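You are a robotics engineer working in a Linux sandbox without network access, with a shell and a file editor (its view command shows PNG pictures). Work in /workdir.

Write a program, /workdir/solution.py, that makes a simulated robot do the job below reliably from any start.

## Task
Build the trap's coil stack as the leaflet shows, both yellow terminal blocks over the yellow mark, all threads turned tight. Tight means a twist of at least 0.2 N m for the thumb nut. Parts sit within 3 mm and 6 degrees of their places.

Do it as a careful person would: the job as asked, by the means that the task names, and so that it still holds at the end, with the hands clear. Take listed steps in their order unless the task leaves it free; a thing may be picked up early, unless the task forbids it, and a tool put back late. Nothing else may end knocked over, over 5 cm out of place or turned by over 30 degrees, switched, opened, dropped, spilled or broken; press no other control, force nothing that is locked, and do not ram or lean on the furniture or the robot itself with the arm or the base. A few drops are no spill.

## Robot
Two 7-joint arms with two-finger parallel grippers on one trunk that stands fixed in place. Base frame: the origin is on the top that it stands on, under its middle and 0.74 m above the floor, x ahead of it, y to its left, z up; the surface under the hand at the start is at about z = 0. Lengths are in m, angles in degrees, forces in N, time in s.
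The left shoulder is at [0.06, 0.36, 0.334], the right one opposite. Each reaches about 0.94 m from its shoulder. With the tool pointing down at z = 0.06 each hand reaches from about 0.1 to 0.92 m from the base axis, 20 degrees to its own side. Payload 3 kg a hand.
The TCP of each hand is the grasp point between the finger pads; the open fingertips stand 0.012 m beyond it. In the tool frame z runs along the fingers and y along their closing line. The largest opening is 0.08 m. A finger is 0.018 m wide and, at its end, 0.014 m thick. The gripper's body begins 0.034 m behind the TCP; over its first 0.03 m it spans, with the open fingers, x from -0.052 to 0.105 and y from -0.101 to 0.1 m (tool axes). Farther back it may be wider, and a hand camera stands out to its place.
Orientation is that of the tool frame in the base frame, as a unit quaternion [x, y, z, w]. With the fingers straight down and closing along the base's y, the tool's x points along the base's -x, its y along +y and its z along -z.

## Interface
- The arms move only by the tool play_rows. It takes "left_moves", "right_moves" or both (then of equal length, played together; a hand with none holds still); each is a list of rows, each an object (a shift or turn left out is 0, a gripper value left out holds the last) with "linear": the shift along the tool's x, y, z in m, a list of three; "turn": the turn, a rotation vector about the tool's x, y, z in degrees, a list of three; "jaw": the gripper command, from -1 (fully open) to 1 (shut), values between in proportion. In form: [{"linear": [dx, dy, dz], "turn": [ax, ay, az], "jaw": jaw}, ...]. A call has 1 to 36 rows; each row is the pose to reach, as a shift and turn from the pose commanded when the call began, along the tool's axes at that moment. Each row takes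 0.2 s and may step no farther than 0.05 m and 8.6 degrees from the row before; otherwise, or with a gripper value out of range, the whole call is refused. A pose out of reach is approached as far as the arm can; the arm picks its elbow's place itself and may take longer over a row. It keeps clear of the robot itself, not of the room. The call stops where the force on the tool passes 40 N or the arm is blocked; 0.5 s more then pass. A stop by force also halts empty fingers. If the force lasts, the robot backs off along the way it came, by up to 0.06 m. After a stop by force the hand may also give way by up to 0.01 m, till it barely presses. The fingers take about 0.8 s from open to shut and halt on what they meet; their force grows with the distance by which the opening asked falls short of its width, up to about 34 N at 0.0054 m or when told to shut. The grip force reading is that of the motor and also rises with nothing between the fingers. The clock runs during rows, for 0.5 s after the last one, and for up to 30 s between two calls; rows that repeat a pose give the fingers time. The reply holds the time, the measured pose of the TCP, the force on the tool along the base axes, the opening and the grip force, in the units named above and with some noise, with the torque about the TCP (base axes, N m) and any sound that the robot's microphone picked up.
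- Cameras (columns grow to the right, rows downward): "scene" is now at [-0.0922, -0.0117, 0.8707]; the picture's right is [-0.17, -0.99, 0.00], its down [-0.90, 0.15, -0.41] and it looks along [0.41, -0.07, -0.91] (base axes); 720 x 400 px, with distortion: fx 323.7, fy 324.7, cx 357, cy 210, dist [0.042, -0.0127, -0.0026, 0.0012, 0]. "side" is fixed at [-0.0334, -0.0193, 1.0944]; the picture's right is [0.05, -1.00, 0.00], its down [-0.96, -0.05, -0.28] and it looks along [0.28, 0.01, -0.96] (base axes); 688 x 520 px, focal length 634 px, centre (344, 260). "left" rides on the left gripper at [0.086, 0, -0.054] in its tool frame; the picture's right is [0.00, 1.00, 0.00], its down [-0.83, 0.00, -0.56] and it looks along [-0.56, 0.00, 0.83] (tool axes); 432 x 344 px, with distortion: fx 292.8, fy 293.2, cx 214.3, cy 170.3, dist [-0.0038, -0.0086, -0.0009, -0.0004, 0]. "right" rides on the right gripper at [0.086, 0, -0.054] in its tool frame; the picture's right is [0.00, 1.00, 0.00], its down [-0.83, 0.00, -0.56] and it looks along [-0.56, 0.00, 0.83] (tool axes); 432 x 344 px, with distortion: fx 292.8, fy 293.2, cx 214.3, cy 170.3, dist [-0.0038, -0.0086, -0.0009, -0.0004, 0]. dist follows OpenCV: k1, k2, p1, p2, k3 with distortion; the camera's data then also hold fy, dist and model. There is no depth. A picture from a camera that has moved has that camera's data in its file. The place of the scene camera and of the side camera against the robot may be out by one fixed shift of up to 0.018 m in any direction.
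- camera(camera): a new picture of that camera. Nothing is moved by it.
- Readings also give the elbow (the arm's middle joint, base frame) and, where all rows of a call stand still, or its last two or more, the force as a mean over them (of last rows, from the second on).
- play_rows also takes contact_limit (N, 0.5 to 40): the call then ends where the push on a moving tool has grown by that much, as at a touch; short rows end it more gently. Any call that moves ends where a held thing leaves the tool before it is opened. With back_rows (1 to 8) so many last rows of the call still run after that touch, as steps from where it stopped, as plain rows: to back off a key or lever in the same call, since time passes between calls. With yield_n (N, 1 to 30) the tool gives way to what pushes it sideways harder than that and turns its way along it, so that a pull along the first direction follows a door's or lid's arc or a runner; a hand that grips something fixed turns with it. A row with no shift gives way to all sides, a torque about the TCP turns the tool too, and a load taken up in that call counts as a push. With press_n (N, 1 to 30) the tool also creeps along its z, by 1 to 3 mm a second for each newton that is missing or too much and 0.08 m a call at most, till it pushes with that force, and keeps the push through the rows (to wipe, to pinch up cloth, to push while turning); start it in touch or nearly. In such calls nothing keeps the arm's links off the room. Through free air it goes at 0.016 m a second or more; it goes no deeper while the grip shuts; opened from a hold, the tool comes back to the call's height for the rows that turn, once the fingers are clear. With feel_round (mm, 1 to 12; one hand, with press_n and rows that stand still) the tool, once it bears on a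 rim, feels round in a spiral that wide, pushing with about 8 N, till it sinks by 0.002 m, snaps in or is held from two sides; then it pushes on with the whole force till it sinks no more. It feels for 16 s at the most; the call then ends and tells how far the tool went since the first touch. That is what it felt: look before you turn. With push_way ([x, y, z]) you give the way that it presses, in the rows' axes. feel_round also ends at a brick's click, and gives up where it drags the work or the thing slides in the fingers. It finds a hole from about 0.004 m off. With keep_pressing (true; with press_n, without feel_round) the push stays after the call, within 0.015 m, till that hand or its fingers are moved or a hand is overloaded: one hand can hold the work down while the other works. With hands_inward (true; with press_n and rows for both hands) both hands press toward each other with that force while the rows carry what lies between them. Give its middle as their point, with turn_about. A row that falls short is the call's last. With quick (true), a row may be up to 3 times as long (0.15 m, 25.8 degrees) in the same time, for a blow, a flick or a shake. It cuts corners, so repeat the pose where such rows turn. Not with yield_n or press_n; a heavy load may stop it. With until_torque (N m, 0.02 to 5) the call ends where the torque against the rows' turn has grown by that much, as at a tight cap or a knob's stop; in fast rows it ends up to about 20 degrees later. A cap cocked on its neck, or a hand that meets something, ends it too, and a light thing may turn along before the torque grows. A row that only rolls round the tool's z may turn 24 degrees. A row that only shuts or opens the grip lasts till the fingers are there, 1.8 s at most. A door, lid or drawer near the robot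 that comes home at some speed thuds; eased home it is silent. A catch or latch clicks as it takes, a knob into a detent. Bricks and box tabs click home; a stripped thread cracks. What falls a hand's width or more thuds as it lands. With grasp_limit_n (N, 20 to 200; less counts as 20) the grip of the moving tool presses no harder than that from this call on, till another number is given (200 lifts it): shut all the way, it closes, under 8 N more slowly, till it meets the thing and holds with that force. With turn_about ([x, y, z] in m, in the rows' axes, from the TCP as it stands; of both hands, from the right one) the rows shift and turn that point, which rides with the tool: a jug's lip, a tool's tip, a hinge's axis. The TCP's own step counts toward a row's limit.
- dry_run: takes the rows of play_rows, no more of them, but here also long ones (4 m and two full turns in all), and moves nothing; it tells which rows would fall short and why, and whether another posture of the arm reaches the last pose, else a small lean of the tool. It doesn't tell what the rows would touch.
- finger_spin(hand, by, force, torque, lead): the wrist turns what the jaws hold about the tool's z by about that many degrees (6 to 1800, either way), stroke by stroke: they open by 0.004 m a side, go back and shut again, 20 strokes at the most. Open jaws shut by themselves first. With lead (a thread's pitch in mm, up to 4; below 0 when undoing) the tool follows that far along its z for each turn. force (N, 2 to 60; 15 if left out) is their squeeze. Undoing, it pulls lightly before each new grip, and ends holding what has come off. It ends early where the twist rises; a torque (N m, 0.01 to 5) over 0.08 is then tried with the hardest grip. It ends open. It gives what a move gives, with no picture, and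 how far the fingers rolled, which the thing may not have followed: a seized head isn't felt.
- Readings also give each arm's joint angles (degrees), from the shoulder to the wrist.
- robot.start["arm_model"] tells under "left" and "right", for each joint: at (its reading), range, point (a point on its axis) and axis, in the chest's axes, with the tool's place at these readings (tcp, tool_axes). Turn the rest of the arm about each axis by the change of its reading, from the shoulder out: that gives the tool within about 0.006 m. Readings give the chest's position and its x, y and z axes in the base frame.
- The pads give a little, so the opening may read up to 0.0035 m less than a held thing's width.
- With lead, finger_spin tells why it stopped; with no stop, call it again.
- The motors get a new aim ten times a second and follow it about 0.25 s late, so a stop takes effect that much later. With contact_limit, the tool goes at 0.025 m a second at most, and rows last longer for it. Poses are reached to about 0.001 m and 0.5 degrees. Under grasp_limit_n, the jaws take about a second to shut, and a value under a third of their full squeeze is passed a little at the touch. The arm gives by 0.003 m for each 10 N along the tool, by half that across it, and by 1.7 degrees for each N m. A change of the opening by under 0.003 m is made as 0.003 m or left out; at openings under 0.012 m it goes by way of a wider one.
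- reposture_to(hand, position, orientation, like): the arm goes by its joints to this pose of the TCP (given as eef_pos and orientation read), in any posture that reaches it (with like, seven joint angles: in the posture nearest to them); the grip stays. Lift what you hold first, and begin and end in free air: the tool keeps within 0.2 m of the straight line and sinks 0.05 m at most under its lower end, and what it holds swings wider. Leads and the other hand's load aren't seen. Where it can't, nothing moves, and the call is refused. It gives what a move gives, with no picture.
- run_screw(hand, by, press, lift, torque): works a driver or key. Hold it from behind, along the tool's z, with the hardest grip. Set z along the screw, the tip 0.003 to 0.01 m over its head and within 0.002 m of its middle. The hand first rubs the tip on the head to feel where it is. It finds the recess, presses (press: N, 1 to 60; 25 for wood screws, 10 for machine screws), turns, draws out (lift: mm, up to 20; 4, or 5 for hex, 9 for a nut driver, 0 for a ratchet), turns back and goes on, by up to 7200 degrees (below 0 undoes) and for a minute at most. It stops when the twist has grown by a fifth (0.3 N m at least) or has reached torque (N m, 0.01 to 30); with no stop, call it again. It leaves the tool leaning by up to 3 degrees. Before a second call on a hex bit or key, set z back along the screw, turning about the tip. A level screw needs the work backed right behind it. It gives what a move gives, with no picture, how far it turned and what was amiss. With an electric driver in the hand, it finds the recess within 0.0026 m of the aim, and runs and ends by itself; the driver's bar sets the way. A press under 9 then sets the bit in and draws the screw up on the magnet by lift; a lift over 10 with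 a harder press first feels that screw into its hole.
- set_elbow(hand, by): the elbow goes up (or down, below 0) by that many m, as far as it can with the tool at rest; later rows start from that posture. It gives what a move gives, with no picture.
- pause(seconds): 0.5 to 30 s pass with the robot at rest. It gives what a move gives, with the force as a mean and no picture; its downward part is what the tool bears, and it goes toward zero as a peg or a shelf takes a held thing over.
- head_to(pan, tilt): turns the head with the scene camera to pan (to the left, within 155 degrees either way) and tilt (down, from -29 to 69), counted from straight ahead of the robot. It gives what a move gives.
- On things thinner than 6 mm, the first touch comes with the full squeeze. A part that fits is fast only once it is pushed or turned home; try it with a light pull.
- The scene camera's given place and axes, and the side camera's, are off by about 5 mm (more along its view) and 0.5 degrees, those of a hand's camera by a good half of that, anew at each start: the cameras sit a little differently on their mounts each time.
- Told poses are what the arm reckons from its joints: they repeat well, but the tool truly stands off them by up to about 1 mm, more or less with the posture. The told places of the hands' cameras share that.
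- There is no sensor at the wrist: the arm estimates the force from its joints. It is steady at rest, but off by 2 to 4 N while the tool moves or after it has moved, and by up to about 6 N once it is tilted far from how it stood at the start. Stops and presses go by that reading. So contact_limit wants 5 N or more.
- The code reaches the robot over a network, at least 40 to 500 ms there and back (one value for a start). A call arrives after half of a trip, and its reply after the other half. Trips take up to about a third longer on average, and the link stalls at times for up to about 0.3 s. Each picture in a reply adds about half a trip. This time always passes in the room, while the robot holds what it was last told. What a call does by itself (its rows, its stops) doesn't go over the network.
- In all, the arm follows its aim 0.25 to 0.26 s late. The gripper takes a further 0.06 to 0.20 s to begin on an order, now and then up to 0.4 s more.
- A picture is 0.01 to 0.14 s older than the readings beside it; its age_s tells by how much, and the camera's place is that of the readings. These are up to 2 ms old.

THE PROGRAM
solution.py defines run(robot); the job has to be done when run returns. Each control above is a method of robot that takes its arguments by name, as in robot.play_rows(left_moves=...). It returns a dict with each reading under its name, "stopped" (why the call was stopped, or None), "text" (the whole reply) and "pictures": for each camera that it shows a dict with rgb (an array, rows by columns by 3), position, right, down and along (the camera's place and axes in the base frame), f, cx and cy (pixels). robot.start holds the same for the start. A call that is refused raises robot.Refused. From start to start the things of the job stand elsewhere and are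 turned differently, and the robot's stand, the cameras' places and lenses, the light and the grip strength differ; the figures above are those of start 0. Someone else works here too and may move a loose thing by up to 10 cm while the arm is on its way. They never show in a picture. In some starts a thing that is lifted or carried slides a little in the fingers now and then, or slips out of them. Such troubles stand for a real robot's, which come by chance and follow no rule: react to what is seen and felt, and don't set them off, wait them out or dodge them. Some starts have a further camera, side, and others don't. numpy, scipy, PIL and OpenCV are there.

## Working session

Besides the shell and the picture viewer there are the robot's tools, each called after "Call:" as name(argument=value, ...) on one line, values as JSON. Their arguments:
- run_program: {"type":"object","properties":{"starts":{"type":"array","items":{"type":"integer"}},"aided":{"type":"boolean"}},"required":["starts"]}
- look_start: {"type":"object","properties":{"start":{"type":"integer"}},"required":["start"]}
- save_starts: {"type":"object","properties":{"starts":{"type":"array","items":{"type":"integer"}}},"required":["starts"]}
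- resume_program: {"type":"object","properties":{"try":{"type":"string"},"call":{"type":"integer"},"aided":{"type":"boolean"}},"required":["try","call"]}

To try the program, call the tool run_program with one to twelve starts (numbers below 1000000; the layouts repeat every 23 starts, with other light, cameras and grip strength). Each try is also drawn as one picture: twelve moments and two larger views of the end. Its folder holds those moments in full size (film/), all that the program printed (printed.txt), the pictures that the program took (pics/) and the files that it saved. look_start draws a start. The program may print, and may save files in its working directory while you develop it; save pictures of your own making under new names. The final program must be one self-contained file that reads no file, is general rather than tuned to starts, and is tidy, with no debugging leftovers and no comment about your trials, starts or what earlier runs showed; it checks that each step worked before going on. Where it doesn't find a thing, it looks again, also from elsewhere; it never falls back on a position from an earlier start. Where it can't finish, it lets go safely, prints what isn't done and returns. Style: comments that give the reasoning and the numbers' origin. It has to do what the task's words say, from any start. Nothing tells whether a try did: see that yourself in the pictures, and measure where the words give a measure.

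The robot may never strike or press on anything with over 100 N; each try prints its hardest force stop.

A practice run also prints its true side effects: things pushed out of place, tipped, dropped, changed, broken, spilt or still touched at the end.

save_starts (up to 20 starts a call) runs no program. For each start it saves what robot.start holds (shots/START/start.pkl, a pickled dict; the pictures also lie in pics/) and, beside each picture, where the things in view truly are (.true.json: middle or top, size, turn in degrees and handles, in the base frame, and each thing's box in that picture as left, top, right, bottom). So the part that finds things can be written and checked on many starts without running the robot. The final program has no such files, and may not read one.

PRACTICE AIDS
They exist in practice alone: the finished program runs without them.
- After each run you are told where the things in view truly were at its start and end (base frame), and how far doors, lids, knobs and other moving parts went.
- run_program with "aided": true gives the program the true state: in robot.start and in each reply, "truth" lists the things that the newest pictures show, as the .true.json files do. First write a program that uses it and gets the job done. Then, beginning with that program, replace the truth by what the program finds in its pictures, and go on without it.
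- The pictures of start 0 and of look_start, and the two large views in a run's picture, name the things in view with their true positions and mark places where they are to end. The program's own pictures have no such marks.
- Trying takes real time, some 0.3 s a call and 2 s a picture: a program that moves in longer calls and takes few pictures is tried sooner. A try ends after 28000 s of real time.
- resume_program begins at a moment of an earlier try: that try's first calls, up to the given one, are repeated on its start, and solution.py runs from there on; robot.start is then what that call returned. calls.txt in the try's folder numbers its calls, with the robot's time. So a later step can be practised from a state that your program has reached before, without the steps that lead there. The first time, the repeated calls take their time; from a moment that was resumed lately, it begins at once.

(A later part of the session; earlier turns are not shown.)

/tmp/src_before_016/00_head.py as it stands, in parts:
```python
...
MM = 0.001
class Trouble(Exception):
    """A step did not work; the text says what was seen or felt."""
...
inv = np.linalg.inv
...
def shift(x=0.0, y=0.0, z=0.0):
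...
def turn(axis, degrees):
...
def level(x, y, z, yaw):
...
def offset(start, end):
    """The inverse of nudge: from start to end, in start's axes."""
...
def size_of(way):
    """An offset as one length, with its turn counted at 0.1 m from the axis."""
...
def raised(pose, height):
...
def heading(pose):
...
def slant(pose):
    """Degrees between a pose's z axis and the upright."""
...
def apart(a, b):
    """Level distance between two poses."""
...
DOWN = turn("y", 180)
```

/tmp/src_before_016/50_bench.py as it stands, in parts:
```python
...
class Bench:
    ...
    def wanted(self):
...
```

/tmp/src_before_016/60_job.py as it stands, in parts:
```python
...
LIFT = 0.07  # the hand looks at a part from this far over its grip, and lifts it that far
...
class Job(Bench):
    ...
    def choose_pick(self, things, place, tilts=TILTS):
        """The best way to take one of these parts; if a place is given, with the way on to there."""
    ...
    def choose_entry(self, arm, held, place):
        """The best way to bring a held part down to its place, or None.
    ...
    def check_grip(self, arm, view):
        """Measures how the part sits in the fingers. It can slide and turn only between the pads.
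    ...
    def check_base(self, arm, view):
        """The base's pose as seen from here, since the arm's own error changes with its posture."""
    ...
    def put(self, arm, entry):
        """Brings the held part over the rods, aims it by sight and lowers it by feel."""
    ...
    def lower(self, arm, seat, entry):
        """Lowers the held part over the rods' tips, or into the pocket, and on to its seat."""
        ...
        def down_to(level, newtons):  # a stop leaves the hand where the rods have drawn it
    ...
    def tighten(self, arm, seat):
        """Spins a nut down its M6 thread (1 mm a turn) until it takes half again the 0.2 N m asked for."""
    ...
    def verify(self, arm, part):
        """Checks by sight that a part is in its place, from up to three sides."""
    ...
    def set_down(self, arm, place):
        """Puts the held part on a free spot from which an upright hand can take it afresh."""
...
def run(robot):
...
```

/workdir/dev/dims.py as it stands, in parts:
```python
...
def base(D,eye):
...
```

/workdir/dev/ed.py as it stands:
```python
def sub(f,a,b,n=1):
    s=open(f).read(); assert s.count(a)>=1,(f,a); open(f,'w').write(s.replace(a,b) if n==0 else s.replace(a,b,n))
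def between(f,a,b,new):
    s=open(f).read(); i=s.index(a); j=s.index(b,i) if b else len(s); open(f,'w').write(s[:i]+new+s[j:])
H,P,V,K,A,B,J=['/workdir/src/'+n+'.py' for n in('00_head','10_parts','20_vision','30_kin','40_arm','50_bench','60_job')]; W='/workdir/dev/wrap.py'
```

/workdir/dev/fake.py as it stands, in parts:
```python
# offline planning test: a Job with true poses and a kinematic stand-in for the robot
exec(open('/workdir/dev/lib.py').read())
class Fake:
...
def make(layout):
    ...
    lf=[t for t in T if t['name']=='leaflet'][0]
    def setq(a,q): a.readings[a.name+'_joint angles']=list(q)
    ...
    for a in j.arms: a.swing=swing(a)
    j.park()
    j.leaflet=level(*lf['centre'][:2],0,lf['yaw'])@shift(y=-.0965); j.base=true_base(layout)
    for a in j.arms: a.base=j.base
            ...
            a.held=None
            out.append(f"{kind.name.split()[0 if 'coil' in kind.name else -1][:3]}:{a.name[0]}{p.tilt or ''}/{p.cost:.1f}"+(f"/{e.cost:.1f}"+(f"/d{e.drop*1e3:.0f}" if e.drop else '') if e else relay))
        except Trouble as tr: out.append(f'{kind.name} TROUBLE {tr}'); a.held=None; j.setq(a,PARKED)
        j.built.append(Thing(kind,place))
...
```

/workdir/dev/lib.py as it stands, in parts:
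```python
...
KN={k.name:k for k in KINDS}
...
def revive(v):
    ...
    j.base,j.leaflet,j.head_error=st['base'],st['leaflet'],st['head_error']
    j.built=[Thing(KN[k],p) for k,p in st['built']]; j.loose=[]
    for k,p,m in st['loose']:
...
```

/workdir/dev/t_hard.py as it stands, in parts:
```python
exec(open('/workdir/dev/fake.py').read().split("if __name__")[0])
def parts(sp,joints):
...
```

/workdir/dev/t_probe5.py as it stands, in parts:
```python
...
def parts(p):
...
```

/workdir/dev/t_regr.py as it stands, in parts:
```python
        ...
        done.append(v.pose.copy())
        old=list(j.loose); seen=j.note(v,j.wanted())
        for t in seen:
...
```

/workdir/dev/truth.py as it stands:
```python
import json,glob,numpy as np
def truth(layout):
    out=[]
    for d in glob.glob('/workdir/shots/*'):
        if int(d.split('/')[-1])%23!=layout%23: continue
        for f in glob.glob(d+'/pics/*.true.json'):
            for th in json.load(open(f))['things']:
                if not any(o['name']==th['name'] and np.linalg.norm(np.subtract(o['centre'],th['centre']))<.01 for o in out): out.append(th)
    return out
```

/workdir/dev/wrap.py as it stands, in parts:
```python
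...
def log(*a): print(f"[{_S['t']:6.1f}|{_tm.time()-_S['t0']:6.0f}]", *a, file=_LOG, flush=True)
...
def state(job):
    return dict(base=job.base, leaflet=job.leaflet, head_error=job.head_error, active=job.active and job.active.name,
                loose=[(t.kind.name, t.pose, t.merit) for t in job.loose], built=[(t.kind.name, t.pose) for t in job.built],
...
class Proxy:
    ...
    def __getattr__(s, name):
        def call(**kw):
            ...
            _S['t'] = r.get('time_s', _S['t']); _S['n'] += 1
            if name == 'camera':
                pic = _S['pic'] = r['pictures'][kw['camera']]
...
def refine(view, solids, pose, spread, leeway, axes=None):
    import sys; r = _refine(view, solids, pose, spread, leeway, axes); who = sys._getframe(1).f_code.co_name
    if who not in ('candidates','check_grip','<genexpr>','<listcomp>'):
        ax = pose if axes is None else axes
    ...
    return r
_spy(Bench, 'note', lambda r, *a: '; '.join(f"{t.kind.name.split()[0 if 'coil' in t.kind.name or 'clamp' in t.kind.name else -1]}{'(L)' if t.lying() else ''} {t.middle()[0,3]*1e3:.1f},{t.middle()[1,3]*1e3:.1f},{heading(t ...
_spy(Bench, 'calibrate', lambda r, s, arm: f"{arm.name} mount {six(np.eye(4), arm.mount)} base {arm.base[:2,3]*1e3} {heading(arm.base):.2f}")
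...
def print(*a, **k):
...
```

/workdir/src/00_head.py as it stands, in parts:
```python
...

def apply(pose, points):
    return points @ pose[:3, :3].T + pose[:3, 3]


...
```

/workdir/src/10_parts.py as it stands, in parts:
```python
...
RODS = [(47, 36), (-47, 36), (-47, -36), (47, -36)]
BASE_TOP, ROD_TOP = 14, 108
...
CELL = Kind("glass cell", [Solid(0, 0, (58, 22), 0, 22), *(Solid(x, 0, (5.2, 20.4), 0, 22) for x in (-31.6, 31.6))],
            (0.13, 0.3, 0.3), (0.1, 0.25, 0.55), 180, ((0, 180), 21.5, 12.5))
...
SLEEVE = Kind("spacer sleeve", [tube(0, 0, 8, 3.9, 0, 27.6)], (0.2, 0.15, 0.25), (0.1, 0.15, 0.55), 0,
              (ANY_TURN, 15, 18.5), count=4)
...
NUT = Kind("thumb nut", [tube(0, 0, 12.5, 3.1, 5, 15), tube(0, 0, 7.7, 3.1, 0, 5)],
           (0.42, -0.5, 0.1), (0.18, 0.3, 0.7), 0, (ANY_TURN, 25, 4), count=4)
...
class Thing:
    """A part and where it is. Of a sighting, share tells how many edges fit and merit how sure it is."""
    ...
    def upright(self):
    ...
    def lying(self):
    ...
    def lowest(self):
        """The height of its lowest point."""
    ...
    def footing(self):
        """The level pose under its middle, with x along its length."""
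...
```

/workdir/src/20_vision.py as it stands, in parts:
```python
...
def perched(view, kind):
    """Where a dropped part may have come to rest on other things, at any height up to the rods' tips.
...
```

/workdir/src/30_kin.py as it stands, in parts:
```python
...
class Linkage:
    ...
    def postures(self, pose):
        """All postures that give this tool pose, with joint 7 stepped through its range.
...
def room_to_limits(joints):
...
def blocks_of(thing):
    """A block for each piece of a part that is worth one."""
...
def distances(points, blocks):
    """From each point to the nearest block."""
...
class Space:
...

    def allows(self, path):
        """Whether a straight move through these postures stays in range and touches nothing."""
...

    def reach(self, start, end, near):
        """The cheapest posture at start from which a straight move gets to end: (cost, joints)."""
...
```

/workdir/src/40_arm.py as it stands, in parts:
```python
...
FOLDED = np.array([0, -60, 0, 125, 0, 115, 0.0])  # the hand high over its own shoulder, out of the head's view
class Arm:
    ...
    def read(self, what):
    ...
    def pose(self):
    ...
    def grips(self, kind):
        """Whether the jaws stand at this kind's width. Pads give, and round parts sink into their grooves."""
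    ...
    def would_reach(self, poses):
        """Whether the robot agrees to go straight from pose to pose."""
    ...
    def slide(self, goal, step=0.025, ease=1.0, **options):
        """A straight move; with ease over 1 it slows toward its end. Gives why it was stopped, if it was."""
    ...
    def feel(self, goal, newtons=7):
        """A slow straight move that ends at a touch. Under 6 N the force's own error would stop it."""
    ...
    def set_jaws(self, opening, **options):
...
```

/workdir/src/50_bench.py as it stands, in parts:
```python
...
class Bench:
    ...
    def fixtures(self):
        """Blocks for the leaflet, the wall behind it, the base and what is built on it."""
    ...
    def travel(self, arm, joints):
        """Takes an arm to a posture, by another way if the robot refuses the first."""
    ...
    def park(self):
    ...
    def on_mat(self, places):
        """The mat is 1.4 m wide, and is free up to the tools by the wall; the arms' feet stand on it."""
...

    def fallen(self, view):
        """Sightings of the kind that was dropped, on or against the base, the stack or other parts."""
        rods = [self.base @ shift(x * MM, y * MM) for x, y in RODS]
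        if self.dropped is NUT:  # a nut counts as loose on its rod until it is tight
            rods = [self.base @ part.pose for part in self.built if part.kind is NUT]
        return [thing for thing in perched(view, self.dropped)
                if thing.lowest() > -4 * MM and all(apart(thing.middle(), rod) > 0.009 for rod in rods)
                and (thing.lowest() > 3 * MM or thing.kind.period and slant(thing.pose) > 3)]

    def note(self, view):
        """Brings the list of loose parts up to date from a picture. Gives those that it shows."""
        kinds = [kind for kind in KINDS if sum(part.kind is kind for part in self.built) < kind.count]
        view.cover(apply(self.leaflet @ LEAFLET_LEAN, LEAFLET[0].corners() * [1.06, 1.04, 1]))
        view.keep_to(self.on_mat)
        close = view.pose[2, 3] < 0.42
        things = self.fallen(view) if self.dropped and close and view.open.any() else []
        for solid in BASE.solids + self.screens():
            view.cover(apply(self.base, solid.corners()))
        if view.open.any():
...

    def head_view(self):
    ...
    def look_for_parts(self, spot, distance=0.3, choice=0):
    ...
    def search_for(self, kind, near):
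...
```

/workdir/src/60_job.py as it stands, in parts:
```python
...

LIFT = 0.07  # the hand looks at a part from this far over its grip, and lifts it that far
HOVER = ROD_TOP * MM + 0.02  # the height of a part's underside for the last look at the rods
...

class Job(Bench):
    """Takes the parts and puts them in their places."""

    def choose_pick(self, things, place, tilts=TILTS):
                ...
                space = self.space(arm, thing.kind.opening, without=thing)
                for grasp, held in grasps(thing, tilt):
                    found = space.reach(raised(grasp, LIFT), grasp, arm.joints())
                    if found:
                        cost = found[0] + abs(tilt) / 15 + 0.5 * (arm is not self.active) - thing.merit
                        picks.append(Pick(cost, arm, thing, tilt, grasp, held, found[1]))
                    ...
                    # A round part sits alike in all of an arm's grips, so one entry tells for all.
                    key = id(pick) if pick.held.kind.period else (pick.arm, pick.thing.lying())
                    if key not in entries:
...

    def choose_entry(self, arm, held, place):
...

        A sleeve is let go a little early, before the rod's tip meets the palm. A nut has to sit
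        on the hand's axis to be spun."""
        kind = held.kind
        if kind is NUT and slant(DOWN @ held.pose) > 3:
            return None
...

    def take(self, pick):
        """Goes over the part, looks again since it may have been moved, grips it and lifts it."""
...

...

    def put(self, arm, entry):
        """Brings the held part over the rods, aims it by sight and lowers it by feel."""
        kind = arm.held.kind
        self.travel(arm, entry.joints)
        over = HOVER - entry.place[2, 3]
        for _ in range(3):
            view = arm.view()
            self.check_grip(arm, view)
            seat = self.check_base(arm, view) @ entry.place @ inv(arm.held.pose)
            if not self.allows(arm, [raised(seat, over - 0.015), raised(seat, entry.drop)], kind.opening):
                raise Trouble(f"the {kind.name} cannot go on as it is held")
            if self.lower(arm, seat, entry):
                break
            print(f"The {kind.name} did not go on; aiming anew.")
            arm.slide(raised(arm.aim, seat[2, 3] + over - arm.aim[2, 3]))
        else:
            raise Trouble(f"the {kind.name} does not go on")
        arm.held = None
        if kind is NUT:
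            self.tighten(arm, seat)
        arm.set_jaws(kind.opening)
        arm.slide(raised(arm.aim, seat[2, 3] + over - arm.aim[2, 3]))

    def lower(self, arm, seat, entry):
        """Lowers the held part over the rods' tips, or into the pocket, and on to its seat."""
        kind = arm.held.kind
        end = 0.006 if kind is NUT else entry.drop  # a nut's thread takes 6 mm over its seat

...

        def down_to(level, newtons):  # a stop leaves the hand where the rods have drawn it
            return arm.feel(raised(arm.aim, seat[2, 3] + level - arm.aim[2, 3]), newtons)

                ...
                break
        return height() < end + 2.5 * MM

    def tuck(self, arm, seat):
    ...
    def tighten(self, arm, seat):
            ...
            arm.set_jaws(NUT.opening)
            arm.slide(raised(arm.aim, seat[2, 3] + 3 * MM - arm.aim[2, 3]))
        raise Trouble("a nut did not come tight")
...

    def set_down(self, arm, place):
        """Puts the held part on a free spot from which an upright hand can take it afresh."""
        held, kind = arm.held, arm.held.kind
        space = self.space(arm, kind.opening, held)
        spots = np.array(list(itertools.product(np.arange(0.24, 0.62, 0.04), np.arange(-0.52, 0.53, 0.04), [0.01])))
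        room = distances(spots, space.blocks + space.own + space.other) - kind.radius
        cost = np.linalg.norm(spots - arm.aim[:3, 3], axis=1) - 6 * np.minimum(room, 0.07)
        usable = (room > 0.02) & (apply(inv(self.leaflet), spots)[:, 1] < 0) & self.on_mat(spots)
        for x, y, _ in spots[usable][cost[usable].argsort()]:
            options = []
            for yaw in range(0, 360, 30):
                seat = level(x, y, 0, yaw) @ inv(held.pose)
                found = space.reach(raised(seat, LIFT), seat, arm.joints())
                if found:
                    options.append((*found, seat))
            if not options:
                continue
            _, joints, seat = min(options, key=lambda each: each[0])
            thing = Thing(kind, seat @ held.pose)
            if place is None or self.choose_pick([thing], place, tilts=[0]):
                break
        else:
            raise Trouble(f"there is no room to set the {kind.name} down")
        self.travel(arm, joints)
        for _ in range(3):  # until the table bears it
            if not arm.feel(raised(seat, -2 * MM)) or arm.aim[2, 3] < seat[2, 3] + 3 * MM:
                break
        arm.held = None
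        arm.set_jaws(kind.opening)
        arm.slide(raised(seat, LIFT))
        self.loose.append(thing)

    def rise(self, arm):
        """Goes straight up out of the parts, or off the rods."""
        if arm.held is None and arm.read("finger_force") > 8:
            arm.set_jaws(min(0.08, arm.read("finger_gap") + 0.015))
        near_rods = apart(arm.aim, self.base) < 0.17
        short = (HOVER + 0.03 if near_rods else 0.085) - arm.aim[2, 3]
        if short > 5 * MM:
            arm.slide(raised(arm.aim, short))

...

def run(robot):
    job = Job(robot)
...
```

View /tmp/m.png

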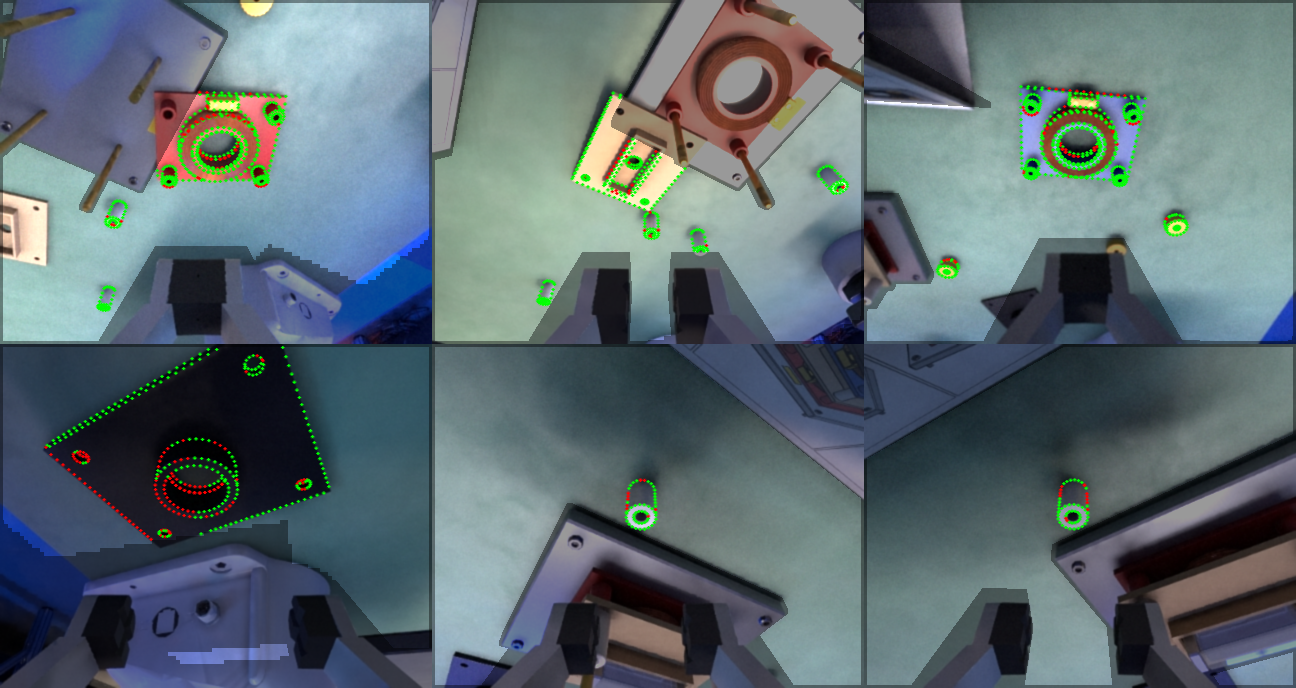

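```bash
cd /workdir; cat > /tmp/e.py <<'E'
exec(open('/workdir/dev/ed.py').read())
between(B,'    def fallen(self, view):','    def note(','''    def fallen(self, view):
        """Sightings of the kind that was dropped, on or against the base, the stack or other parts."""
        kind = self.dropped
        blocks = self.fixtures() + [each for thing in self.loose if not thing.kind.small and thing.kind is not kind
                                    for each in blocks_of(thing)]

        def credible(thing):
            if kind.period:
                return thing.lowest() > -4 * MM and (thing.lowest() > 3 * MM or slant(thing.pose) > 3)
            if any(apart(thing.middle(), self.base @ shift(x * MM, y * MM)) < 0.009 for x, y in RODS):
                return kind is NUT and thing.upright() and thing.lowest() > 0.09 and not any(
                    part.kind is NUT and apart(thing.pose, self.base @ part.pose) < 0.02 for part in self.built)
            foot, middle = distances(np.array([thing.footing()[:3, 3], thing.middle()[:3, 3]]), blocks)
            return thing.lowest() > 3 * MM and foot < 5 * MM and middle > 3 * MM  # borne, and not sunk in

        return list(filter(credible, perched(view, kind)))

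''')
# ---- job
between(J,'LIFT = 0.07','class Job(Bench):','''LIFT = 0.07  # the hand looks at a part from this far off its grip, and lifts it that far
HOVER = ROD_TOP * MM + 0.02  # the height of a part's underside for the last look at the rods
# The hand stands upright if it can; leaning, it gets at parts beside the robot's own columns.
# At either end of this range it would meet the table: with its camera, or with its back.
TILTS = (0, 15, -15, -27, 30, 45, 55)

Pick = collections.namedtuple("Pick", "cost arm thing tilt grasp held joints")
Entry = collections.namedtuple("Entry", "cost joints place drop")


def over(grasp, share=1.0):
    """Where the hand comes from and lifts to: midway between straight up and back along the fingers."""
    way = np.array([0, 0, 1]) - grasp[:3, 2]
    return shift(*way / np.linalg.norm(way) * LIFT * share) @ grasp


def grasps(thing, tilt):
    """The ways to take a part with a hand that leans by tilt: a cost, the tool's pose, and the part in it."""
    kind, lean, low = thing.kind, math.radians(abs(tilt)), 2.5 * MM
    if thing.upright():
        # Hard by a column, a small part can only be had with the fingertips, which stop short of it.
        depths = [(0, kind.tips)] + [(4 * MM, low), (8 * MM, low)] * (tilt == max(TILTS) and not kind.period)
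        ways = [(short / 0.005, thing, thing.pose @ turn("z", hand_turn) @ shift(short, 0, tips))
                for hand_turn in kind.hand_turns for short, tips in depths]
    elif tilt < 45:  # a toppled part is righted by taking it with one lean and setting it down with the other
        ways = []
    elif thing.lying():  # by the end that is to come up, which for a sleeve is either
        ends = [Thing(kind, thing.middle() @ turn("x", end) @ shift(z=-kind.half[2])) for end in (0, 180)]
        ways = [(0, end, end.footing() @ shift(0.006, 0, low)) for end in ends[:1 if kind is NUT else 2]]
    else:
        ways = [(0, thing, thing.footing() @ turn("z", hand_turn) @ shift(z=low)) for hand_turn in kind.hand_turns]
    # The pads are 17 mm long and 18 mm wide, with their middle 3.5 mm beyond the TCP.
    tool = shift(z=0.0085 * math.cos(lean) + 0.009 * math.sin(lean)) @ DOWN @ turn("y", tilt) @ shift(z=-0.0035)
    return [(cost, tips @ tool, Thing(kind, inv(tips @ tool) @ part.pose)) for cost, part, tips in ways]


''')
sub(J,'''                for grasp, held in grasps(thing, tilt):
                    found = space.reach(raised(grasp, LIFT), grasp, arm.joints())
                    if found:
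                        cost = found[0] + abs(tilt) / 15''','''                for cost, grasp, held in grasps(thing, tilt):
                    found = space.reach(over(grasp), grasp, arm.joints())
                    if found:
                        cost += found[0] + abs(tilt) / 15''')
sub(J,'''                    key = id(pick) if pick.held.kind.period else (pick.arm, pick.thing.lying())''',
'''                    key = id(pick) if pick.held.kind.period else (pick.arm, *pick.held.pose[:3, 3].round(3))''')
between(J,'    def take(self, pick):','    def allows(','''    def approach(self, pick):
        """Goes over the part, looks again since it may have been moved, and comes down round it.

        Gives the part, the pose of the tool and the part as it will sit in the tool."""
        arm, kind = pick.arm, pick.thing.kind
        if abs(arm.opening - kind.opening) > 2 * MM:
            arm.set_jaws(kind.opening)
        self.travel(arm, pick.joints)
        options = sorted(((size_of(offset(pick.grasp, grasp)), thing, grasp, held)
                          for thing in self.note(arm.view()) if thing.kind is kind
                          for _, grasp, held in grasps(thing, pick.tilt)), key=lambda each: each[0])
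        options = [each[1:] for each in options if each[0] < 0.03]
        arm.barred.append(over(pick.grasp))  # not to be tried again if it fails from here
        if not options:
            self.loose = [each for each in self.loose if each is not pick.thing]
            raise Trouble(f"the {kind.name} is not where it was")
        for thing, grasp, held in options:
            way = [over(grasp, 0.5), grasp]
            if self.allows(arm, way, without=thing) and arm.would_reach(way):
                break
        else:
            raise Trouble(f"the {kind.name} needs another grip")
        arm.slide(way[0])
        if arm.feel(grasp) and arm.feel(grasp) and size_of(offset(grasp, arm.aim)) > 2.5 * MM:
            raise Trouble(f"the fingers met something over the {kind.name}")
        arm.barred.pop()
        self.loose.remove(thing)
        return held

    def take(self, pick):
        arm, kind = pick.arm, pick.thing.kind
        held = self.approach(pick)
        arm.set_jaws(0, grasp_limit_n=20 if kind is CELL else 200)  # glass gets the gentlest grip
        if not arm.grips(kind):
            raise Trouble(f"the jaws shut to {arm.read('finger_gap') / MM:.0f} mm, which is not a {kind.name}")
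        arm.held, self.dropped = held, None
        if arm.slide(over(arm.aim)):
            raise Trouble(f"the {kind.name} caught on something")

''')
sub(J,'''        Gives the part, the pose of the tool and the part as it will sit in the tool."""''','''        Gives the part as it will sit in the tool."""''')
between(J,'    def put(self, arm, entry):','    def lower(','''    def put(self, arm, entry):
        """Brings the held part over the rods, aims it by sight and lowers it by feel."""
        kind = arm.held.kind
        self.travel(arm, entry.joints)
        rise = HOVER - entry.place[2, 3]
        for _ in range(3):
            view = arm.view()
            self.check_grip(arm, view)
            seat = self.check_base(arm, view) @ entry.place @ inv(arm.held.pose)
            way = [raised(seat, rise - 0.015), raised(seat, entry.drop)]
            if not self.allows(arm, way, kind.opening) or kind is NUT and not spinnable(arm.held):
                raise Trouble(f"the {kind.name} cannot go on as it is held")
            if self.lower(arm, seat, entry):
                return self.let_go(arm, kind, seat, rise)
            print(f"The {kind.name} did not go on; aiming anew.")
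            arm.slide(at_height(arm.aim, seat[2, 3] + rise))
        raise Trouble(f"the {kind.name} does not go on")

    def let_go(self, arm, kind, seat, rise):
        """Leaves a part on the stack, a nut only once it is tight, and takes the hand up."""
        arm.held, self.dropped, self.last_seen = None, kind, seat[:3, 3]  # until it is seen in its place
        if kind is NUT:
            self.tighten(arm, seat)
        arm.set_jaws(kind.opening)
        arm.slide(at_height(arm.aim, seat[2, 3] + rise))

''')
sub(J,"return arm.feel(raised(arm.aim, seat[2, 3] + level - arm.aim[2, 3]), newtons)","return arm.feel(at_height(arm.aim, seat[2, 3] + mark), newtons)")
sub(J,"def down_to(level, newtons)","def down_to(mark, newtons)")
sub(J,"        return height() < end + 2.5 * MM\n","""        # Sight gives a part's height in the fingers to 3 mm. A sleeve well on its rod slides down by itself.
        return height() < (0.036 if kind is SLEEVE else end + (2.5 if kind is NUT else 4.5) * MM)
""")
sub(J,"arm.slide(raised(arm.aim, seat[2, 3] + 3 * MM - arm.aim[2, 3]))","arm.slide(at_height(arm.aim, seat[2, 3] + 3 * MM))")
sub(J,'''        A sleeve is let go a little early, before the rod's tip meets the palm. A nut has to sit
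        on the hand's axis to be spun."""''','''        A sleeve is let go a little early, before the rod's tip meets the palm."""''')
sub(J,"if kind is NUT and slant(DOWN @ held.pose) > 3:","if kind is NUT and not spinnable(held):")
sub(J,'class Job(Bench):','''def spinnable(nut):
    """A nut has to sit on the hand's axis to be spun."""
    return slant(DOWN @ nut.pose) < 4 and math.hypot(*nut.pose[:2, 3]) < 2.5 * MM


class Job(Bench):''')
sub(H,'def apply(pose, points):','''def at_height(pose, height):
    return raised(pose, height - pose[2, 3])


def apply(pose, points):''')
between(J,'    def set_down(self, arm, place):','def run(robot):','''    def set_down(self, arm, place):
        """Puts the held part on a free spot, as upright as the hand can, to be taken afresh from there."""
        held, kind = arm.held, arm.held.kind
        tilt = np.clip(math.degrees(math.atan2(held.pose[0, 2], -held.pose[2, 2])), min(TILTS), max(TILTS))
        part = Thing(kind, DOWN @ turn("y", tilt) @ held.pose)
        tool = shift(*-part.footing()[:3, 3]) @ DOWN @ turn("y", tilt)  # with the part on the origin
        space = self.space(arm, kind.opening, held)
        spots = np.array(list(itertools.product(np.arange(0.24, 0.62, 0.04), np.arange(-0.52, 0.53, 0.04), [0.01])))
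        room = distances(spots, space.blocks + space.own + space.other) - kind.radius
        cost = np.linalg.norm(spots - arm.aim[:3, 3], axis=1) - 6 * np.minimum(room, 0.07)
        usable = (room > 0.02) & (apply(inv(self.leaflet), spots)[:, 1] < 0) & self.on_mat(spots)
        for x, y, _ in spots[usable][cost[usable].argsort()]:
            seats = [level(x, y, 0, yaw) @ tool for yaw in range(0, 360, 30)]
            options = [(*found, seat) for seat in seats if (found := space.reach(over(seat), seat, arm.joints()))]
            if options:
                _, joints, seat = min(options, key=lambda each: each[0])
                thing = Thing(kind, seat @ held.pose)
                if thing.upright():  # it settles flat
                    thing.pose = at_height(thing.footing(), 0)
                if place is None or not thing.upright() or self.choose_pick([thing], place, tilts=[0]):
                    break
        else:
            raise Trouble(f"there is no room to set the {kind.name} down")
        self.travel(arm, joints)
        arm.slide(raised(seat, 0.025))
        for _ in range(3):  # until the table bears it
            if not arm.feel(raised(seat, -2 * MM)) or arm.aim[2, 3] < seat[2, 3] + 3 * MM:
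                break
        arm.held = None
        arm.set_jaws(kind.opening)
        self.loose.append(thing)
        arm.slide(over(seat))

    def rise(self, arm):
        """Goes straight up out of the parts, or off the rods."""
        if arm.shut and not arm.held:
            arm.set_jaws(np.clip(arm.read("finger_gap") + 0.015, 0.03, 0.08))
        height = HOVER + 0.03 if apart(arm.aim, self.base) < 0.17 else 0.085
        if arm.aim[2, 3] < height - 5 * MM:
            arm.slide(at_height(arm.aim, height))

    def attempt(self, kind, place):
        """One go at a step. Gives whether the part is then in its place."""
        things = [thing for thing in self.loose if thing.kind is kind]
        # What has come to lie on the base or the stack is in the way of its fellows.
        things = [thing for thing in things if thing.lowest() > 3 * MM] or things
        threaded = [thing for thing in things if kind is NUT and apart(thing.pose, self.base @ place) < 6 * MM]
        pick = (self.choose_pick(threaded, None, [0]) or self.choose_pick(things, place)
                or self.choose_pick(things, None))
        if pick is None:
            # What is in the way may be only an old or false sighting, so all that is forgotten.
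            self.loose = [each for each in self.loose if apart(each.pose, things[0].pose) > 0.1]
            self.last_seen = things[0].pose[:3, 3]
            for arm in self.arms:
                arm.barred.clear()
            raise Trouble(f"neither arm can reach the {kind.name}")
        arm, self.last_seen = pick.arm, pick.thing.pose[:3, 3]
        if pick.thing in threaded:
            self.let_go(arm, kind, arm.base @ place @ inv(self.approach(pick).pose), HOVER - place[2, 3])
        else:
            self.take(pick)
            entry = self.choose_entry(arm, arm.held, place)
            if entry is None:
                self.set_down(arm, place)
                return False
            self.put(arm, entry)
        if not self.verify(arm, Thing(kind, place)):
            raise Trouble(f"the {kind.name} does not show in its place")
        return True

    def recover(self, kind, place):
        """Frees the hand after some trouble. Gives whether the part has ended in its place after all."""
        arm = self.active
        if arm is None:
            return False
        self.rise(arm)
        if arm.held:
            self.set_down(arm, place)
        elif arm.lost_at is not None:
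            lost, arm.lost_at = arm.lost_at, None
            self.dropped, self.last_seen = kind, lost[:3, 3]
            if apart(lost, self.base @ place) < 0.05 and kind is not NUT and self.verify(arm, Thing(kind, place)):
                return True
            self.look_for_parts(self.last_seen, 0.27)
        return False

    def do_step(self, kind, place):
        self.last_seen, troubled = None, False
        for arm in self.arms:
            arm.barred.clear()
        for _ in range(30):
            try:
                if not troubled and not self.search_for(kind, self.last_seen):
                    break
                if self.recover(kind, place) if troubled else self.attempt(kind, place):
                    self.built.append(Thing(kind, place))
                    self.dropped = None
                    return
                troubled = False
            except Trouble as trouble:
                print(f"Trying again: {trouble}.")
                troubled = True
        raise Trouble(f"the {kind.name} could not be " + ("put on" if troubled else "found"))

    def stand_down(self):
        """Leaves nothing in the hands, and takes them out of the way."""
        for _ in range(3):
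            try:
                if self.active and self.leaflet is not None:
                    self.rise(self.active)
                    if self.active.held:
                        self.set_down(self.active, None)
                return self.park()
            except Trouble as trouble:
                print(f"While standing down: {trouble}.")


''')
E
python /tmp/e.py; grep -n "" src/50_bench.py | sed -n '205,240p'
```

```text
205:                return arm, arm.view()
206:            except Trouble as trouble:
207:                print(f"Looking from elsewhere: {trouble}.")
208:        return None
209:
210:    def look_for_parts(self, spot, distance=0.3, choice=0):
211:        look = self.look_at(np.array([*spot[:2], 0]), distance, choice)
212:        if look:
213:            self.note(look[1])
214:
215:    def search_for(self, kind, near):
216:        """Looks for a part of this kind near its last place, by the head, then all over. Gives whether found."""
217:        def known():
218:            return any(thing.kind is kind for thing in self.loose)
219:
220:        spots = [apply(self.base, np.array([x, y, 0])) for x in np.linspace(-0.52, 0.52, 5) for y in (0.17, -0.04, -0.25)]
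221:        for _ in range(3):
222:            for choice in itertools.islice(self.sides, 3 if self.dropped else 1):
223:                if near is not None and not known():
224:                    self.look_for_parts(near, 0.27, choice)
225:            if not known():
226:                self.park()
227:                self.note(self.head_view())
228:            todo = list(spots)
229:            while todo and not known():
230:                here = (self.active or self.arms[0]).pose()[:3, 3]
231:                self.look_for_parts(todo.pop(np.linalg.norm(todo - here, axis=1).argmin()), 0.36, choice)
232:            if known():
233:                return True
234:        return False
```

```bash
cd /workdir; cat > /tmp/e.py <<'E'
exec(open('/workdir/dev/ed.py').read())
between(B,'    def search_for(self, kind, near):','','''    def search_for(self, kind, near):
        """Makes sure that a part of this kind is known. Gives False if none is found.

        It looks near the part's last place, by the head, then all over. If that is in vain the part
        may have fallen onto something, so the next rounds begin at the base and allow for that."""
        def known():
            return any(thing.kind is kind for thing in self.loose)

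        spots = [apply(self.base, np.array([x, y, 0]))
                 for x in np.linspace(-0.52, 0.52, 5) for y in (0.17, -0.04, -0.25)]
        for _ in range(3):
            for _ in range(3 if self.dropped else 1):
                if near is not None and not known():
                    self.look_for_parts(near, 0.27, next(self.sides))
            if not known():
                self.park()
                self.note(self.head_view())
            todo = list(spots)
            while todo and not known():
                here = (self.active or self.arms[0]).pose()[:3, 3]
                nearest = np.linalg.norm(todo - here, axis=1).argmin()
                self.look_for_parts(todo.pop(nearest), 0.36, next(self.sides) if self.dropped else 0)
            if known():
                return True
            self.dropped, near = kind, self.base[:3, 3]
        return False
''')
sub(J,'''        arm.barred.pop()
        self.loose.remove(thing)
''','''        arm.barred.pop()
        self.loose = [each for each in self.loose if each is not thing]
''')
between(J,'    def recover(self, kind, place):','    def do_step(','''    def recover(self, kind, place):
        """Frees the hand after some trouble. Gives whether the part has ended in its place after all."""
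        arm = self.active
        if arm is None:
            return False
        if arm.lost_at is not None:
            self.dropped, self.last_seen, arm.lost_at = kind, arm.lost_at[:3, 3], None
        self.rise(arm)
        if arm.held:
            self.set_down(arm, place)
        elif self.dropped and self.last_seen is not None:
            there = apart(shift(*self.last_seen), self.base @ place) < 0.05
            if there and kind is not NUT and self.verify(arm, Thing(kind, place)):
                return True
            self.look_for_parts(self.last_seen, 0.27)
        return False

''')
sub(W,"{'(L)' if t.lying() else ''} {t.middle()","{f'(s{slant(t.pose):.0f} z{t.lowest()*1e3:.0f})' if slant(t.pose) > 1 or abs(t.lowest()) > .001 else ''} {t.middle()")
sub(W,"            if name == 'camera':","            if name == 'dry_run':\n                _S['n'] -= 1\n                if 'fall short' in r['text']: log('DRY', r['text'][:170])\n            elif name == 'camera':")
sub(W,"if who not in ('candidates',","if who not in ('candidates','perched',")
sub(W,"return dict(base=job.base,","return dict(dropped=job.dropped and job.dropped.name, base=job.base,")
sub('/workdir/dev/lib.py',"    j.built=[Thing","    j.dropped=KN.get(st.get('dropped'))\n    j.built=[Thing")
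sub('/workdir/dev/fake.py',"j.setq(a,PARKED)","j.setq(a,a.parked)")
sub('/workdir/dev/fake.py',"    j.park()\n","    for a in j.arms: a.parked=FOLDED.copy(); setq(a,FOLDED)\n")
sub('/workdir/dev/fake.py',"{p.tilt or ''}/","{p.tilt or ''}{'s%.0f'%(1e3*np.linalg.norm(p.held.pose[:3,3])) if p.tilt==55 else ''}/")
sub('/workdir/dev/t_regr.py',"j.note(v,j.wanted())","j.note(v)")
E
python /tmp/e.py; (python dev/fake.py 11 1 5 3 18 12 16 17 6 0 15 13 & python dev/fake.py 2 4 7 8 9 10 14 19 20 21 22; wait) 2>&1 | cut -c1-330
```

```text
2 49s 38 views 24 views 24 red:r/2.4/2.5 cra:l/3.2/2.5 cel:l/1.8/3.0 sle:l/1.2/2.1/d6 sle:r/2.7/1.9/d6 sle:r-27/4.5/1.8/d6 ? blu:r/1.3/1.6 pla:r/1.6/1.9 nut:r/1.8/2.3 nut:r/1.9/2.3 nut:l/2.6/2.9 nut:l/1.9/3.0
11 58s 40 views 24 views 24 red:r-27/5.5RELAY cra:r/1.8/1.9 cel:r/2.4/2.6 sle:r/1.7/2.0/d6 sle:r/1.5/2.0/d6 sle:r/1.9/2.0/d6 sle:r/2.3/2.5/d6 blu:l/1.9/1.2 pla:l/2.0/1.9 nut:l/1.5/2.3 nut:l/2.0/2.3 nut:r/4.2/2.6 thumb nut NONE
4 42s 42 views 24 views 24 red:l/2.7/2.2 cra:l/1.5/2.1 cel:l/1.4/2.4 sle:l/1.3/2.0/d6 sle:l/1.9/1.9/d6 sle:r/2.3/2.2/d6 sle:r-15/3.2/1.9/d6 blu:r/1.3/1.2 pla:r/1.2/1.9 nut:l/2.4/2.4 nut:l/1.5/2.3 nut:r/3.9/2.6 ?
1 49s 42 views 24 views 24 red:r/2.4/2.3 cra:r/1.9/1.9 cel:l/2.3/2.6 sle:l/1.4/1.9/d6 sle:r/2.6/2.0/d6 sle:r/2.0/2.1/d6 sle:l/3.4/2.3/d6 blu:l/1.4/2.0 pla:l/1.4/1.9 nut:l/1.5/2.3 nut:l/3.0/2.9 nut:r/3.5/2.4 nut:r55s20/13.7RELAY
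7 40s 38 views 24 views 24 red:l/2.4/2.2 cra:l/1.4/2.1 cel:r/2.9/3.1 sle:r/1.6/2.5/d6 sle:r/1.4/2.1/d6 sle:r/1.7/2.8/d6 sle:r-15/3.3/2.6/d6 blu:r/1.3/1.9 pla:l/2.3/1.9 nut:r/2.9/2.9 nut:r/3.7/3.3 nut:l/4.5/2.3 ?
5 46s 40 views 24 views 24 red:r/3.4/2.7 cra:r/1.4/2.1 cel:r/1.7/2.4 sle:r/1.3/2.1/d6 sle:r/1.4/2.0/d6 sle:l/2.0/2.0/d6 sle:l55s33/10.9/1.9/d6 blu:r/1.6/1.2 pla:r/1.3/2.0 nut:l/2.5/2.3 nut:l/1.8/2.3 nut:l/2.0/2.4 nut:r/4.5/3.3
8 51s 44 views 24 views 24 red:l/2.9/2.2 cra:l/1.8/1.9 cel:r-15/4.9/3.2 sle:r/1.8/2.5/d6 sle:r/1.5/2.0/d6 sle:r/1.8/2.7/d6 sle:l/2.6/2.0/d6 blu:r/2.8/2.2 pla:r45/5.3/1.5 nut:r/1.8/3.0 nut:l/2.6/2.3 nut:r/3.1/2.5 nut:r/4.5/5.2
3 56s 33 views 24 views 24 red:r/5.0/3.1 cra:r/2.9/2.6 glass cell NONE sle:r/1.8/2.9/d6 sle:r/1.4/2.0/d6 sle:r/1.6/2.6/d6 sle:l/2.4/2.0/d6 blu:l/1.0/1.2 pla:l/3.3/1.8 nut:l/1.8/2.2 nut:r/2.5/2.9 nut:r/3.8/2.7 nut:r/6.1/5.5
9 48s 38 views 24 views 24 red:r/3.3/2.3 cra:l/2.5/2.6 cel:l15/3.4/2.3 sle:l/1.3/2.0/d6 sle:l/1.6/2.5/d6 sle:l/2.9/4.5/d6 sle:l30/4.3/1.7/d6 blu:l/1.4/2.1 pla:l/1.6/2.7 nut:l/1.5/2.3 nut:r/2.4/2.4 nut:r/1.8/2.4 nut:l/2.6/3.0
18 35s 39 views 24 views 24 red:l/2.2/2.3 cra:l/1.2/2.1 cel:r-15/8.1/3.2 sle:r/1.6/2.6/d6 sle:r/1.4/2.1/d6 sle:r/1.6/2.6/d6 sle:l/2.7/2.1/d6 blu:r/1.9/1.8 pla:l/3.0/1.9 nut:r/2.5/2.9 nut:r/2.6/3.0 nut:r/3.2/2.5 ?
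10 42s 45 views 24 views 24 red:r/3.3/2.7 cra:l/2.9/2.5 cel:l/2.6/3.1 sle:l/1.3/2.1/d6 sle:l/1.5/2.5/d6 sle:r/2.3/2.1/d6 sle:l/4.5/3.0/d6 blu:r/1.8/1.0 pla:l-15/4.1/2.2 nut:l/1.5/2.4 nut:r/2.1/2.3 nut:r/1.6/2.3 nut:r/1.8/2.3
12 52s 53 views 24 views 24 red:l/2.5/2.6 cra:l/1.5/2.3 cel:l/1.6/2.9 sle:l/1.2/2.1/d6 sle:l/1.2/2.1/d6 sle:l/1.7/3.2/d6 sle:r/2.2/2.0/d6 blu:l/2.1/1.7 pla:l/3.0/2.6 nut:l/2.0/2.6 nut:r/3.0/2.4 nut:r/2.3/2.4 nut:r/3.6/2.4
14 46s 45 views 24 views 24 red:r/2.7/2.5 cra:r/1.8/1.8 cel:l/2.7/2.5 sle:r/2.2/2.0/d6 sle:r/1.4/1.9/d6 sle:r/1.9/1.9/d6 sle:l15/3.4/1.5/d6 blu:l/0.9/1.2 pla:l/1.3/2.0 nut:l/1.7/2.3 nut:l/2.0/3.0 nut:l/2.1/2.4 nut:l/2.2/2.4
16 54s 44 views 24 views 24 red:l/2.7/2.4 cra:l/1.4/1.8 cel:r-15/6.0/3.1 sle:r/1.6/2.5/d6 sle:r/1.5/2.2/d6 sle:r/1.9/2.5/d6 sle:r-15/3.3/2.6/d6 blu:r45/7.8RELAY pla:r/1.8/2.6 nut:r/1.7/2.8 nut:l/2.4/2.4 nut:l/2.1/2.5 nut:r/5.1/5.2
17 51s 43 views 24 views 24 red:l/2.5/2.2 cra:r/2.1/1.9 cel:l/3.0/2.7 sle:l/1.2/2.0/d6 sle:l/1.2/2.1/d6 sle:r-15/4.1/1.7/d6 sle:l55s33/6.6/1.7/d6 blu:l/1.1/1.6 pla:l/1.4/2.1 nut:l/1.5/2.2 nut:l/2.0/2.9 nut:r/2.7/2.4 nut:l/3.8/2.3
19 92s 36 views 24 views 24 red:r/3.6/2.3 cra:r/2.7/1.9 cel:r/1.6/2.6 sle:r/1.4/2.1/d6 sle:r/1.4/2.0/d6 sle:r/1.5/2.1/d6 sle:l45/5.3/1.7/d6 blu:l/1.0/1.2 pla:l/2.2/1.9 nut:l/1.6/2.4 nut:l/2.2/3.0 nut:l-15/3.1RELAY nut:l-15/4.4RELAY
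20 47s 41 views 24 views 24 red:r/2.9/2.2 cra:l-27/5.1RELAY cel:l/2.0/2.4 sle:l/1.3/2.0/d6 sle:l/1.4/2.0/d6 sle:r/2.1/2.0/d6 sle:r/1.7/2.5/d6 blu:r/1.4/1.2 pla:l/2.4/1.8 nut:r/2.2/2.4 nut:r/1.5/2.3 nut:r/3.4/2.5 nut:r/3.6/3.2
6 69s 38 views 24 views 24 red:r/2.6/2.2 cra:r/1.6/1.9 cel:l/3.5/2.4 sle:r/2.5/1.9/d6 sle:r-15/3.6/1.7/d6 sle:r-27/5.7/1.7/d6 sle:r-27/4.7/1.8/d6 blu:r/1.0/1.2 pla:l/2.6/1.9 nut:l/1.4/2.2 nut:l/1.7/3.0 nut:l/1.9/2.3 nut:l-15/3.4RELAY
21 39s 38 views 24 views 24 red:r/2.6/2.6 cra:l-15/3.6RELAY cel:l/1.9/3.0 sle:l/1.3/2.1/d6 sle:l/2.2/2.5/d6 sle:l/3.5/4.5/d6 ? blu:r/2.3/1.8 pla:r/1.3/1.8 nut:r/1.5/2.2 nut:r/3.3/2.6 nut:l/2.6/2.9 nut:l/1.9/3.0
0 45s 37 views 24 views 24 red:r/2.4/2.5 cra:r/1.6/1.9 cel:r/1.8/2.6 sle:r/1.3/2.0/d6 sle:r/1.3/2.0/d6 sle:r/1.5/2.1/d6 sle:r-15/3.6/1.9/d6 blu:r/1.1/1.1 pla:l/2.0/1.8 nut:l/1.6/2.4 nut:l/1.5/2.4 nut:r/2.1/2.3 nut:r/3.0/2.9
22 56s 48 views 24 views 24 red:l/3.8/3.2 cra:r/2.3/2.0 cel:l/2.7/3.3 sle:l/1.7/2.0/d6 sle:r/2.6/2.0/d6 sle:l15/3.6/2.4/d6 sle:l15/2.6/1.7/d6 blu:l/1.5/2.3 pla:r/2.7/1.8 nut:r/1.6/2.2 nut:r/1.6/2.4 nut:r/1.8/2.4 nut:l/3.7/3.1
15 41s 43 views 24 views 24 red:l/4.3/2.9 cra:l/2.1/2.5 cel:l/2.0/3.3 sle:l/1.4/2.1/d6 sle:l/1.8/2.5/d6 sle:r/2.7/2.0/d6 sle:r-15/3.4/1.6/d6 blu:l-27/4.3RELAY pla:r/2.5/1.9 nut:r/1.3/2.2 nut:r/1.6/2.4 nut:r/1.7/2.3 nut:r/2.4/2.3
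13 16s 43 views 24 views 24 red:r/3.6/2.3 cra:r/1.4/1.9 cel:r/1.7/2.6 sle:r/1.4/2.0/d6 sle:l/2.0/1.9/d6 sle:l/2.3/2.0/d6 sle:l45/5.4/1.7/d6 blu:r/1.7/1.1 pla:l/2.4/1.9 nut:l/1.6/2.3 nut:l/1.6/2.3 nut:l/2.0/2.4 nut:l/5.5/2.3
```

```bash
cd /workdir; cat > /tmp/a.py <<'E'
import sys; sys.argv=['x']; __name__='m'
exec(open('/workdir/dev/fake.py').read())
for lay,kind in ((3,CELL),(18,CELL),(11,NUT),(1,NUT)):
    j=make(lay); t=min((t for t in j.loose if t.kind is kind),key=lambda t:math.hypot(t.pose[0,3]-.06,abs(t.pose[1,3])-.36)); print(lay,t.pose[:2,3],heading(t.pose))
    if kind is NUT: j.loose=[x for x in j.loose if x.kind is NUT]
    print('  near',[(x.kind.name,x.pose[:2,3]) for x in j.loose if x is not t and apart(x.pose,t.pose)<.16])
    res=[]
    for a in j.arms:
        sp=j.space(a,kind.opening,without=t)
        for tilt in TILTS:
            for c,g,h in grasps(t,tilt):
                o=a.linkage.postures(g); o=o[room_to_limits(o)>3]
                if len(o):
                    th,it=sp.room(o,True); k=np.minimum(th+.0045,it).argmax(); res.append((round(min(th[k]+.0045,it[k])*1e3,1),a.name,tilt,round(c,1),round(heading(g@DOWN)),round(th[k]*1e3,1),round(it[k]*1e3,1)))
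    for r in sorted(res,reverse=True)[:5]: print('  ',[float(x) if not isinstance(x,str) else x for x in r])
E
python /tmp/a.py
```

```text
3 [0.068 0.222] 153.0
  near [('red coil', array([0.22 , 0.214]))]
   [6.8, 'right', 55.0, 0.0, -27.0, 13.4, 6.8]
   [6.8, 'left', 55.0, 0.0, -27.0, 8.9, 6.8]
   [1.1, 'right', 45.0, 0.0, -27.0, 25.1, 1.1]
   [1.1, 'left', 45.0, 0.0, -27.0, 13.6, 1.1]
   [-11.8, 'right', 30.0, 0.0, -27.0, -4.5, -11.8]
18 [0.106 0.229] 119.99999999999999
  near []
   [20.8, 'right', -27.0, 0.0, 120.0, 16.3, 24.7]
   [20.8, 'left', -27.0, 0.0, 120.0, 16.3, 24.7]
   [17.9, 'right', 55.0, 0.0, -60.0, 13.4, 24.1]
   [17.9, 'left', 55.0, 0.0, -60.0, 13.4, 24.1]
   [10.8, 'right', -15.0, 0.0, 120.0, 36.3, 10.8]
11 [ 0.167 -0.369] 0.0
  near []
   [4.6, 'right', 55.0, 1.6, -15.0, 3.4, 4.6]
   [4.5, 'right', 55.0, 1.6, 0.0, 3.4, 4.5]
   [4.3, 'right', 55.0, 1.6, -30.0, 3.4, 4.3]
   [4.0, 'right', 55.0, 1.6, 15.0, 3.4, 4.0]
   [4.0, 'left', 55.0, 1.6, 15.0, 3.4, 4.0]
1 [ 0.172 -0.343] 0.0
  near []
   [7.9, 'right', 55.0, 1.6, 15.0, 3.4, 7.9]
   [7.9, 'right', 55.0, 1.6, 0.0, 3.4, 8.0]
   [7.9, 'left', 55.0, 1.6, 15.0, 3.4, 7.9]
   [7.9, 'left', 55.0, 1.6, 0.0, 3.4, 8.0]
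   [7.7, 'right', 55.0, 1.6, -15.0, 3.4, 7.7]
```

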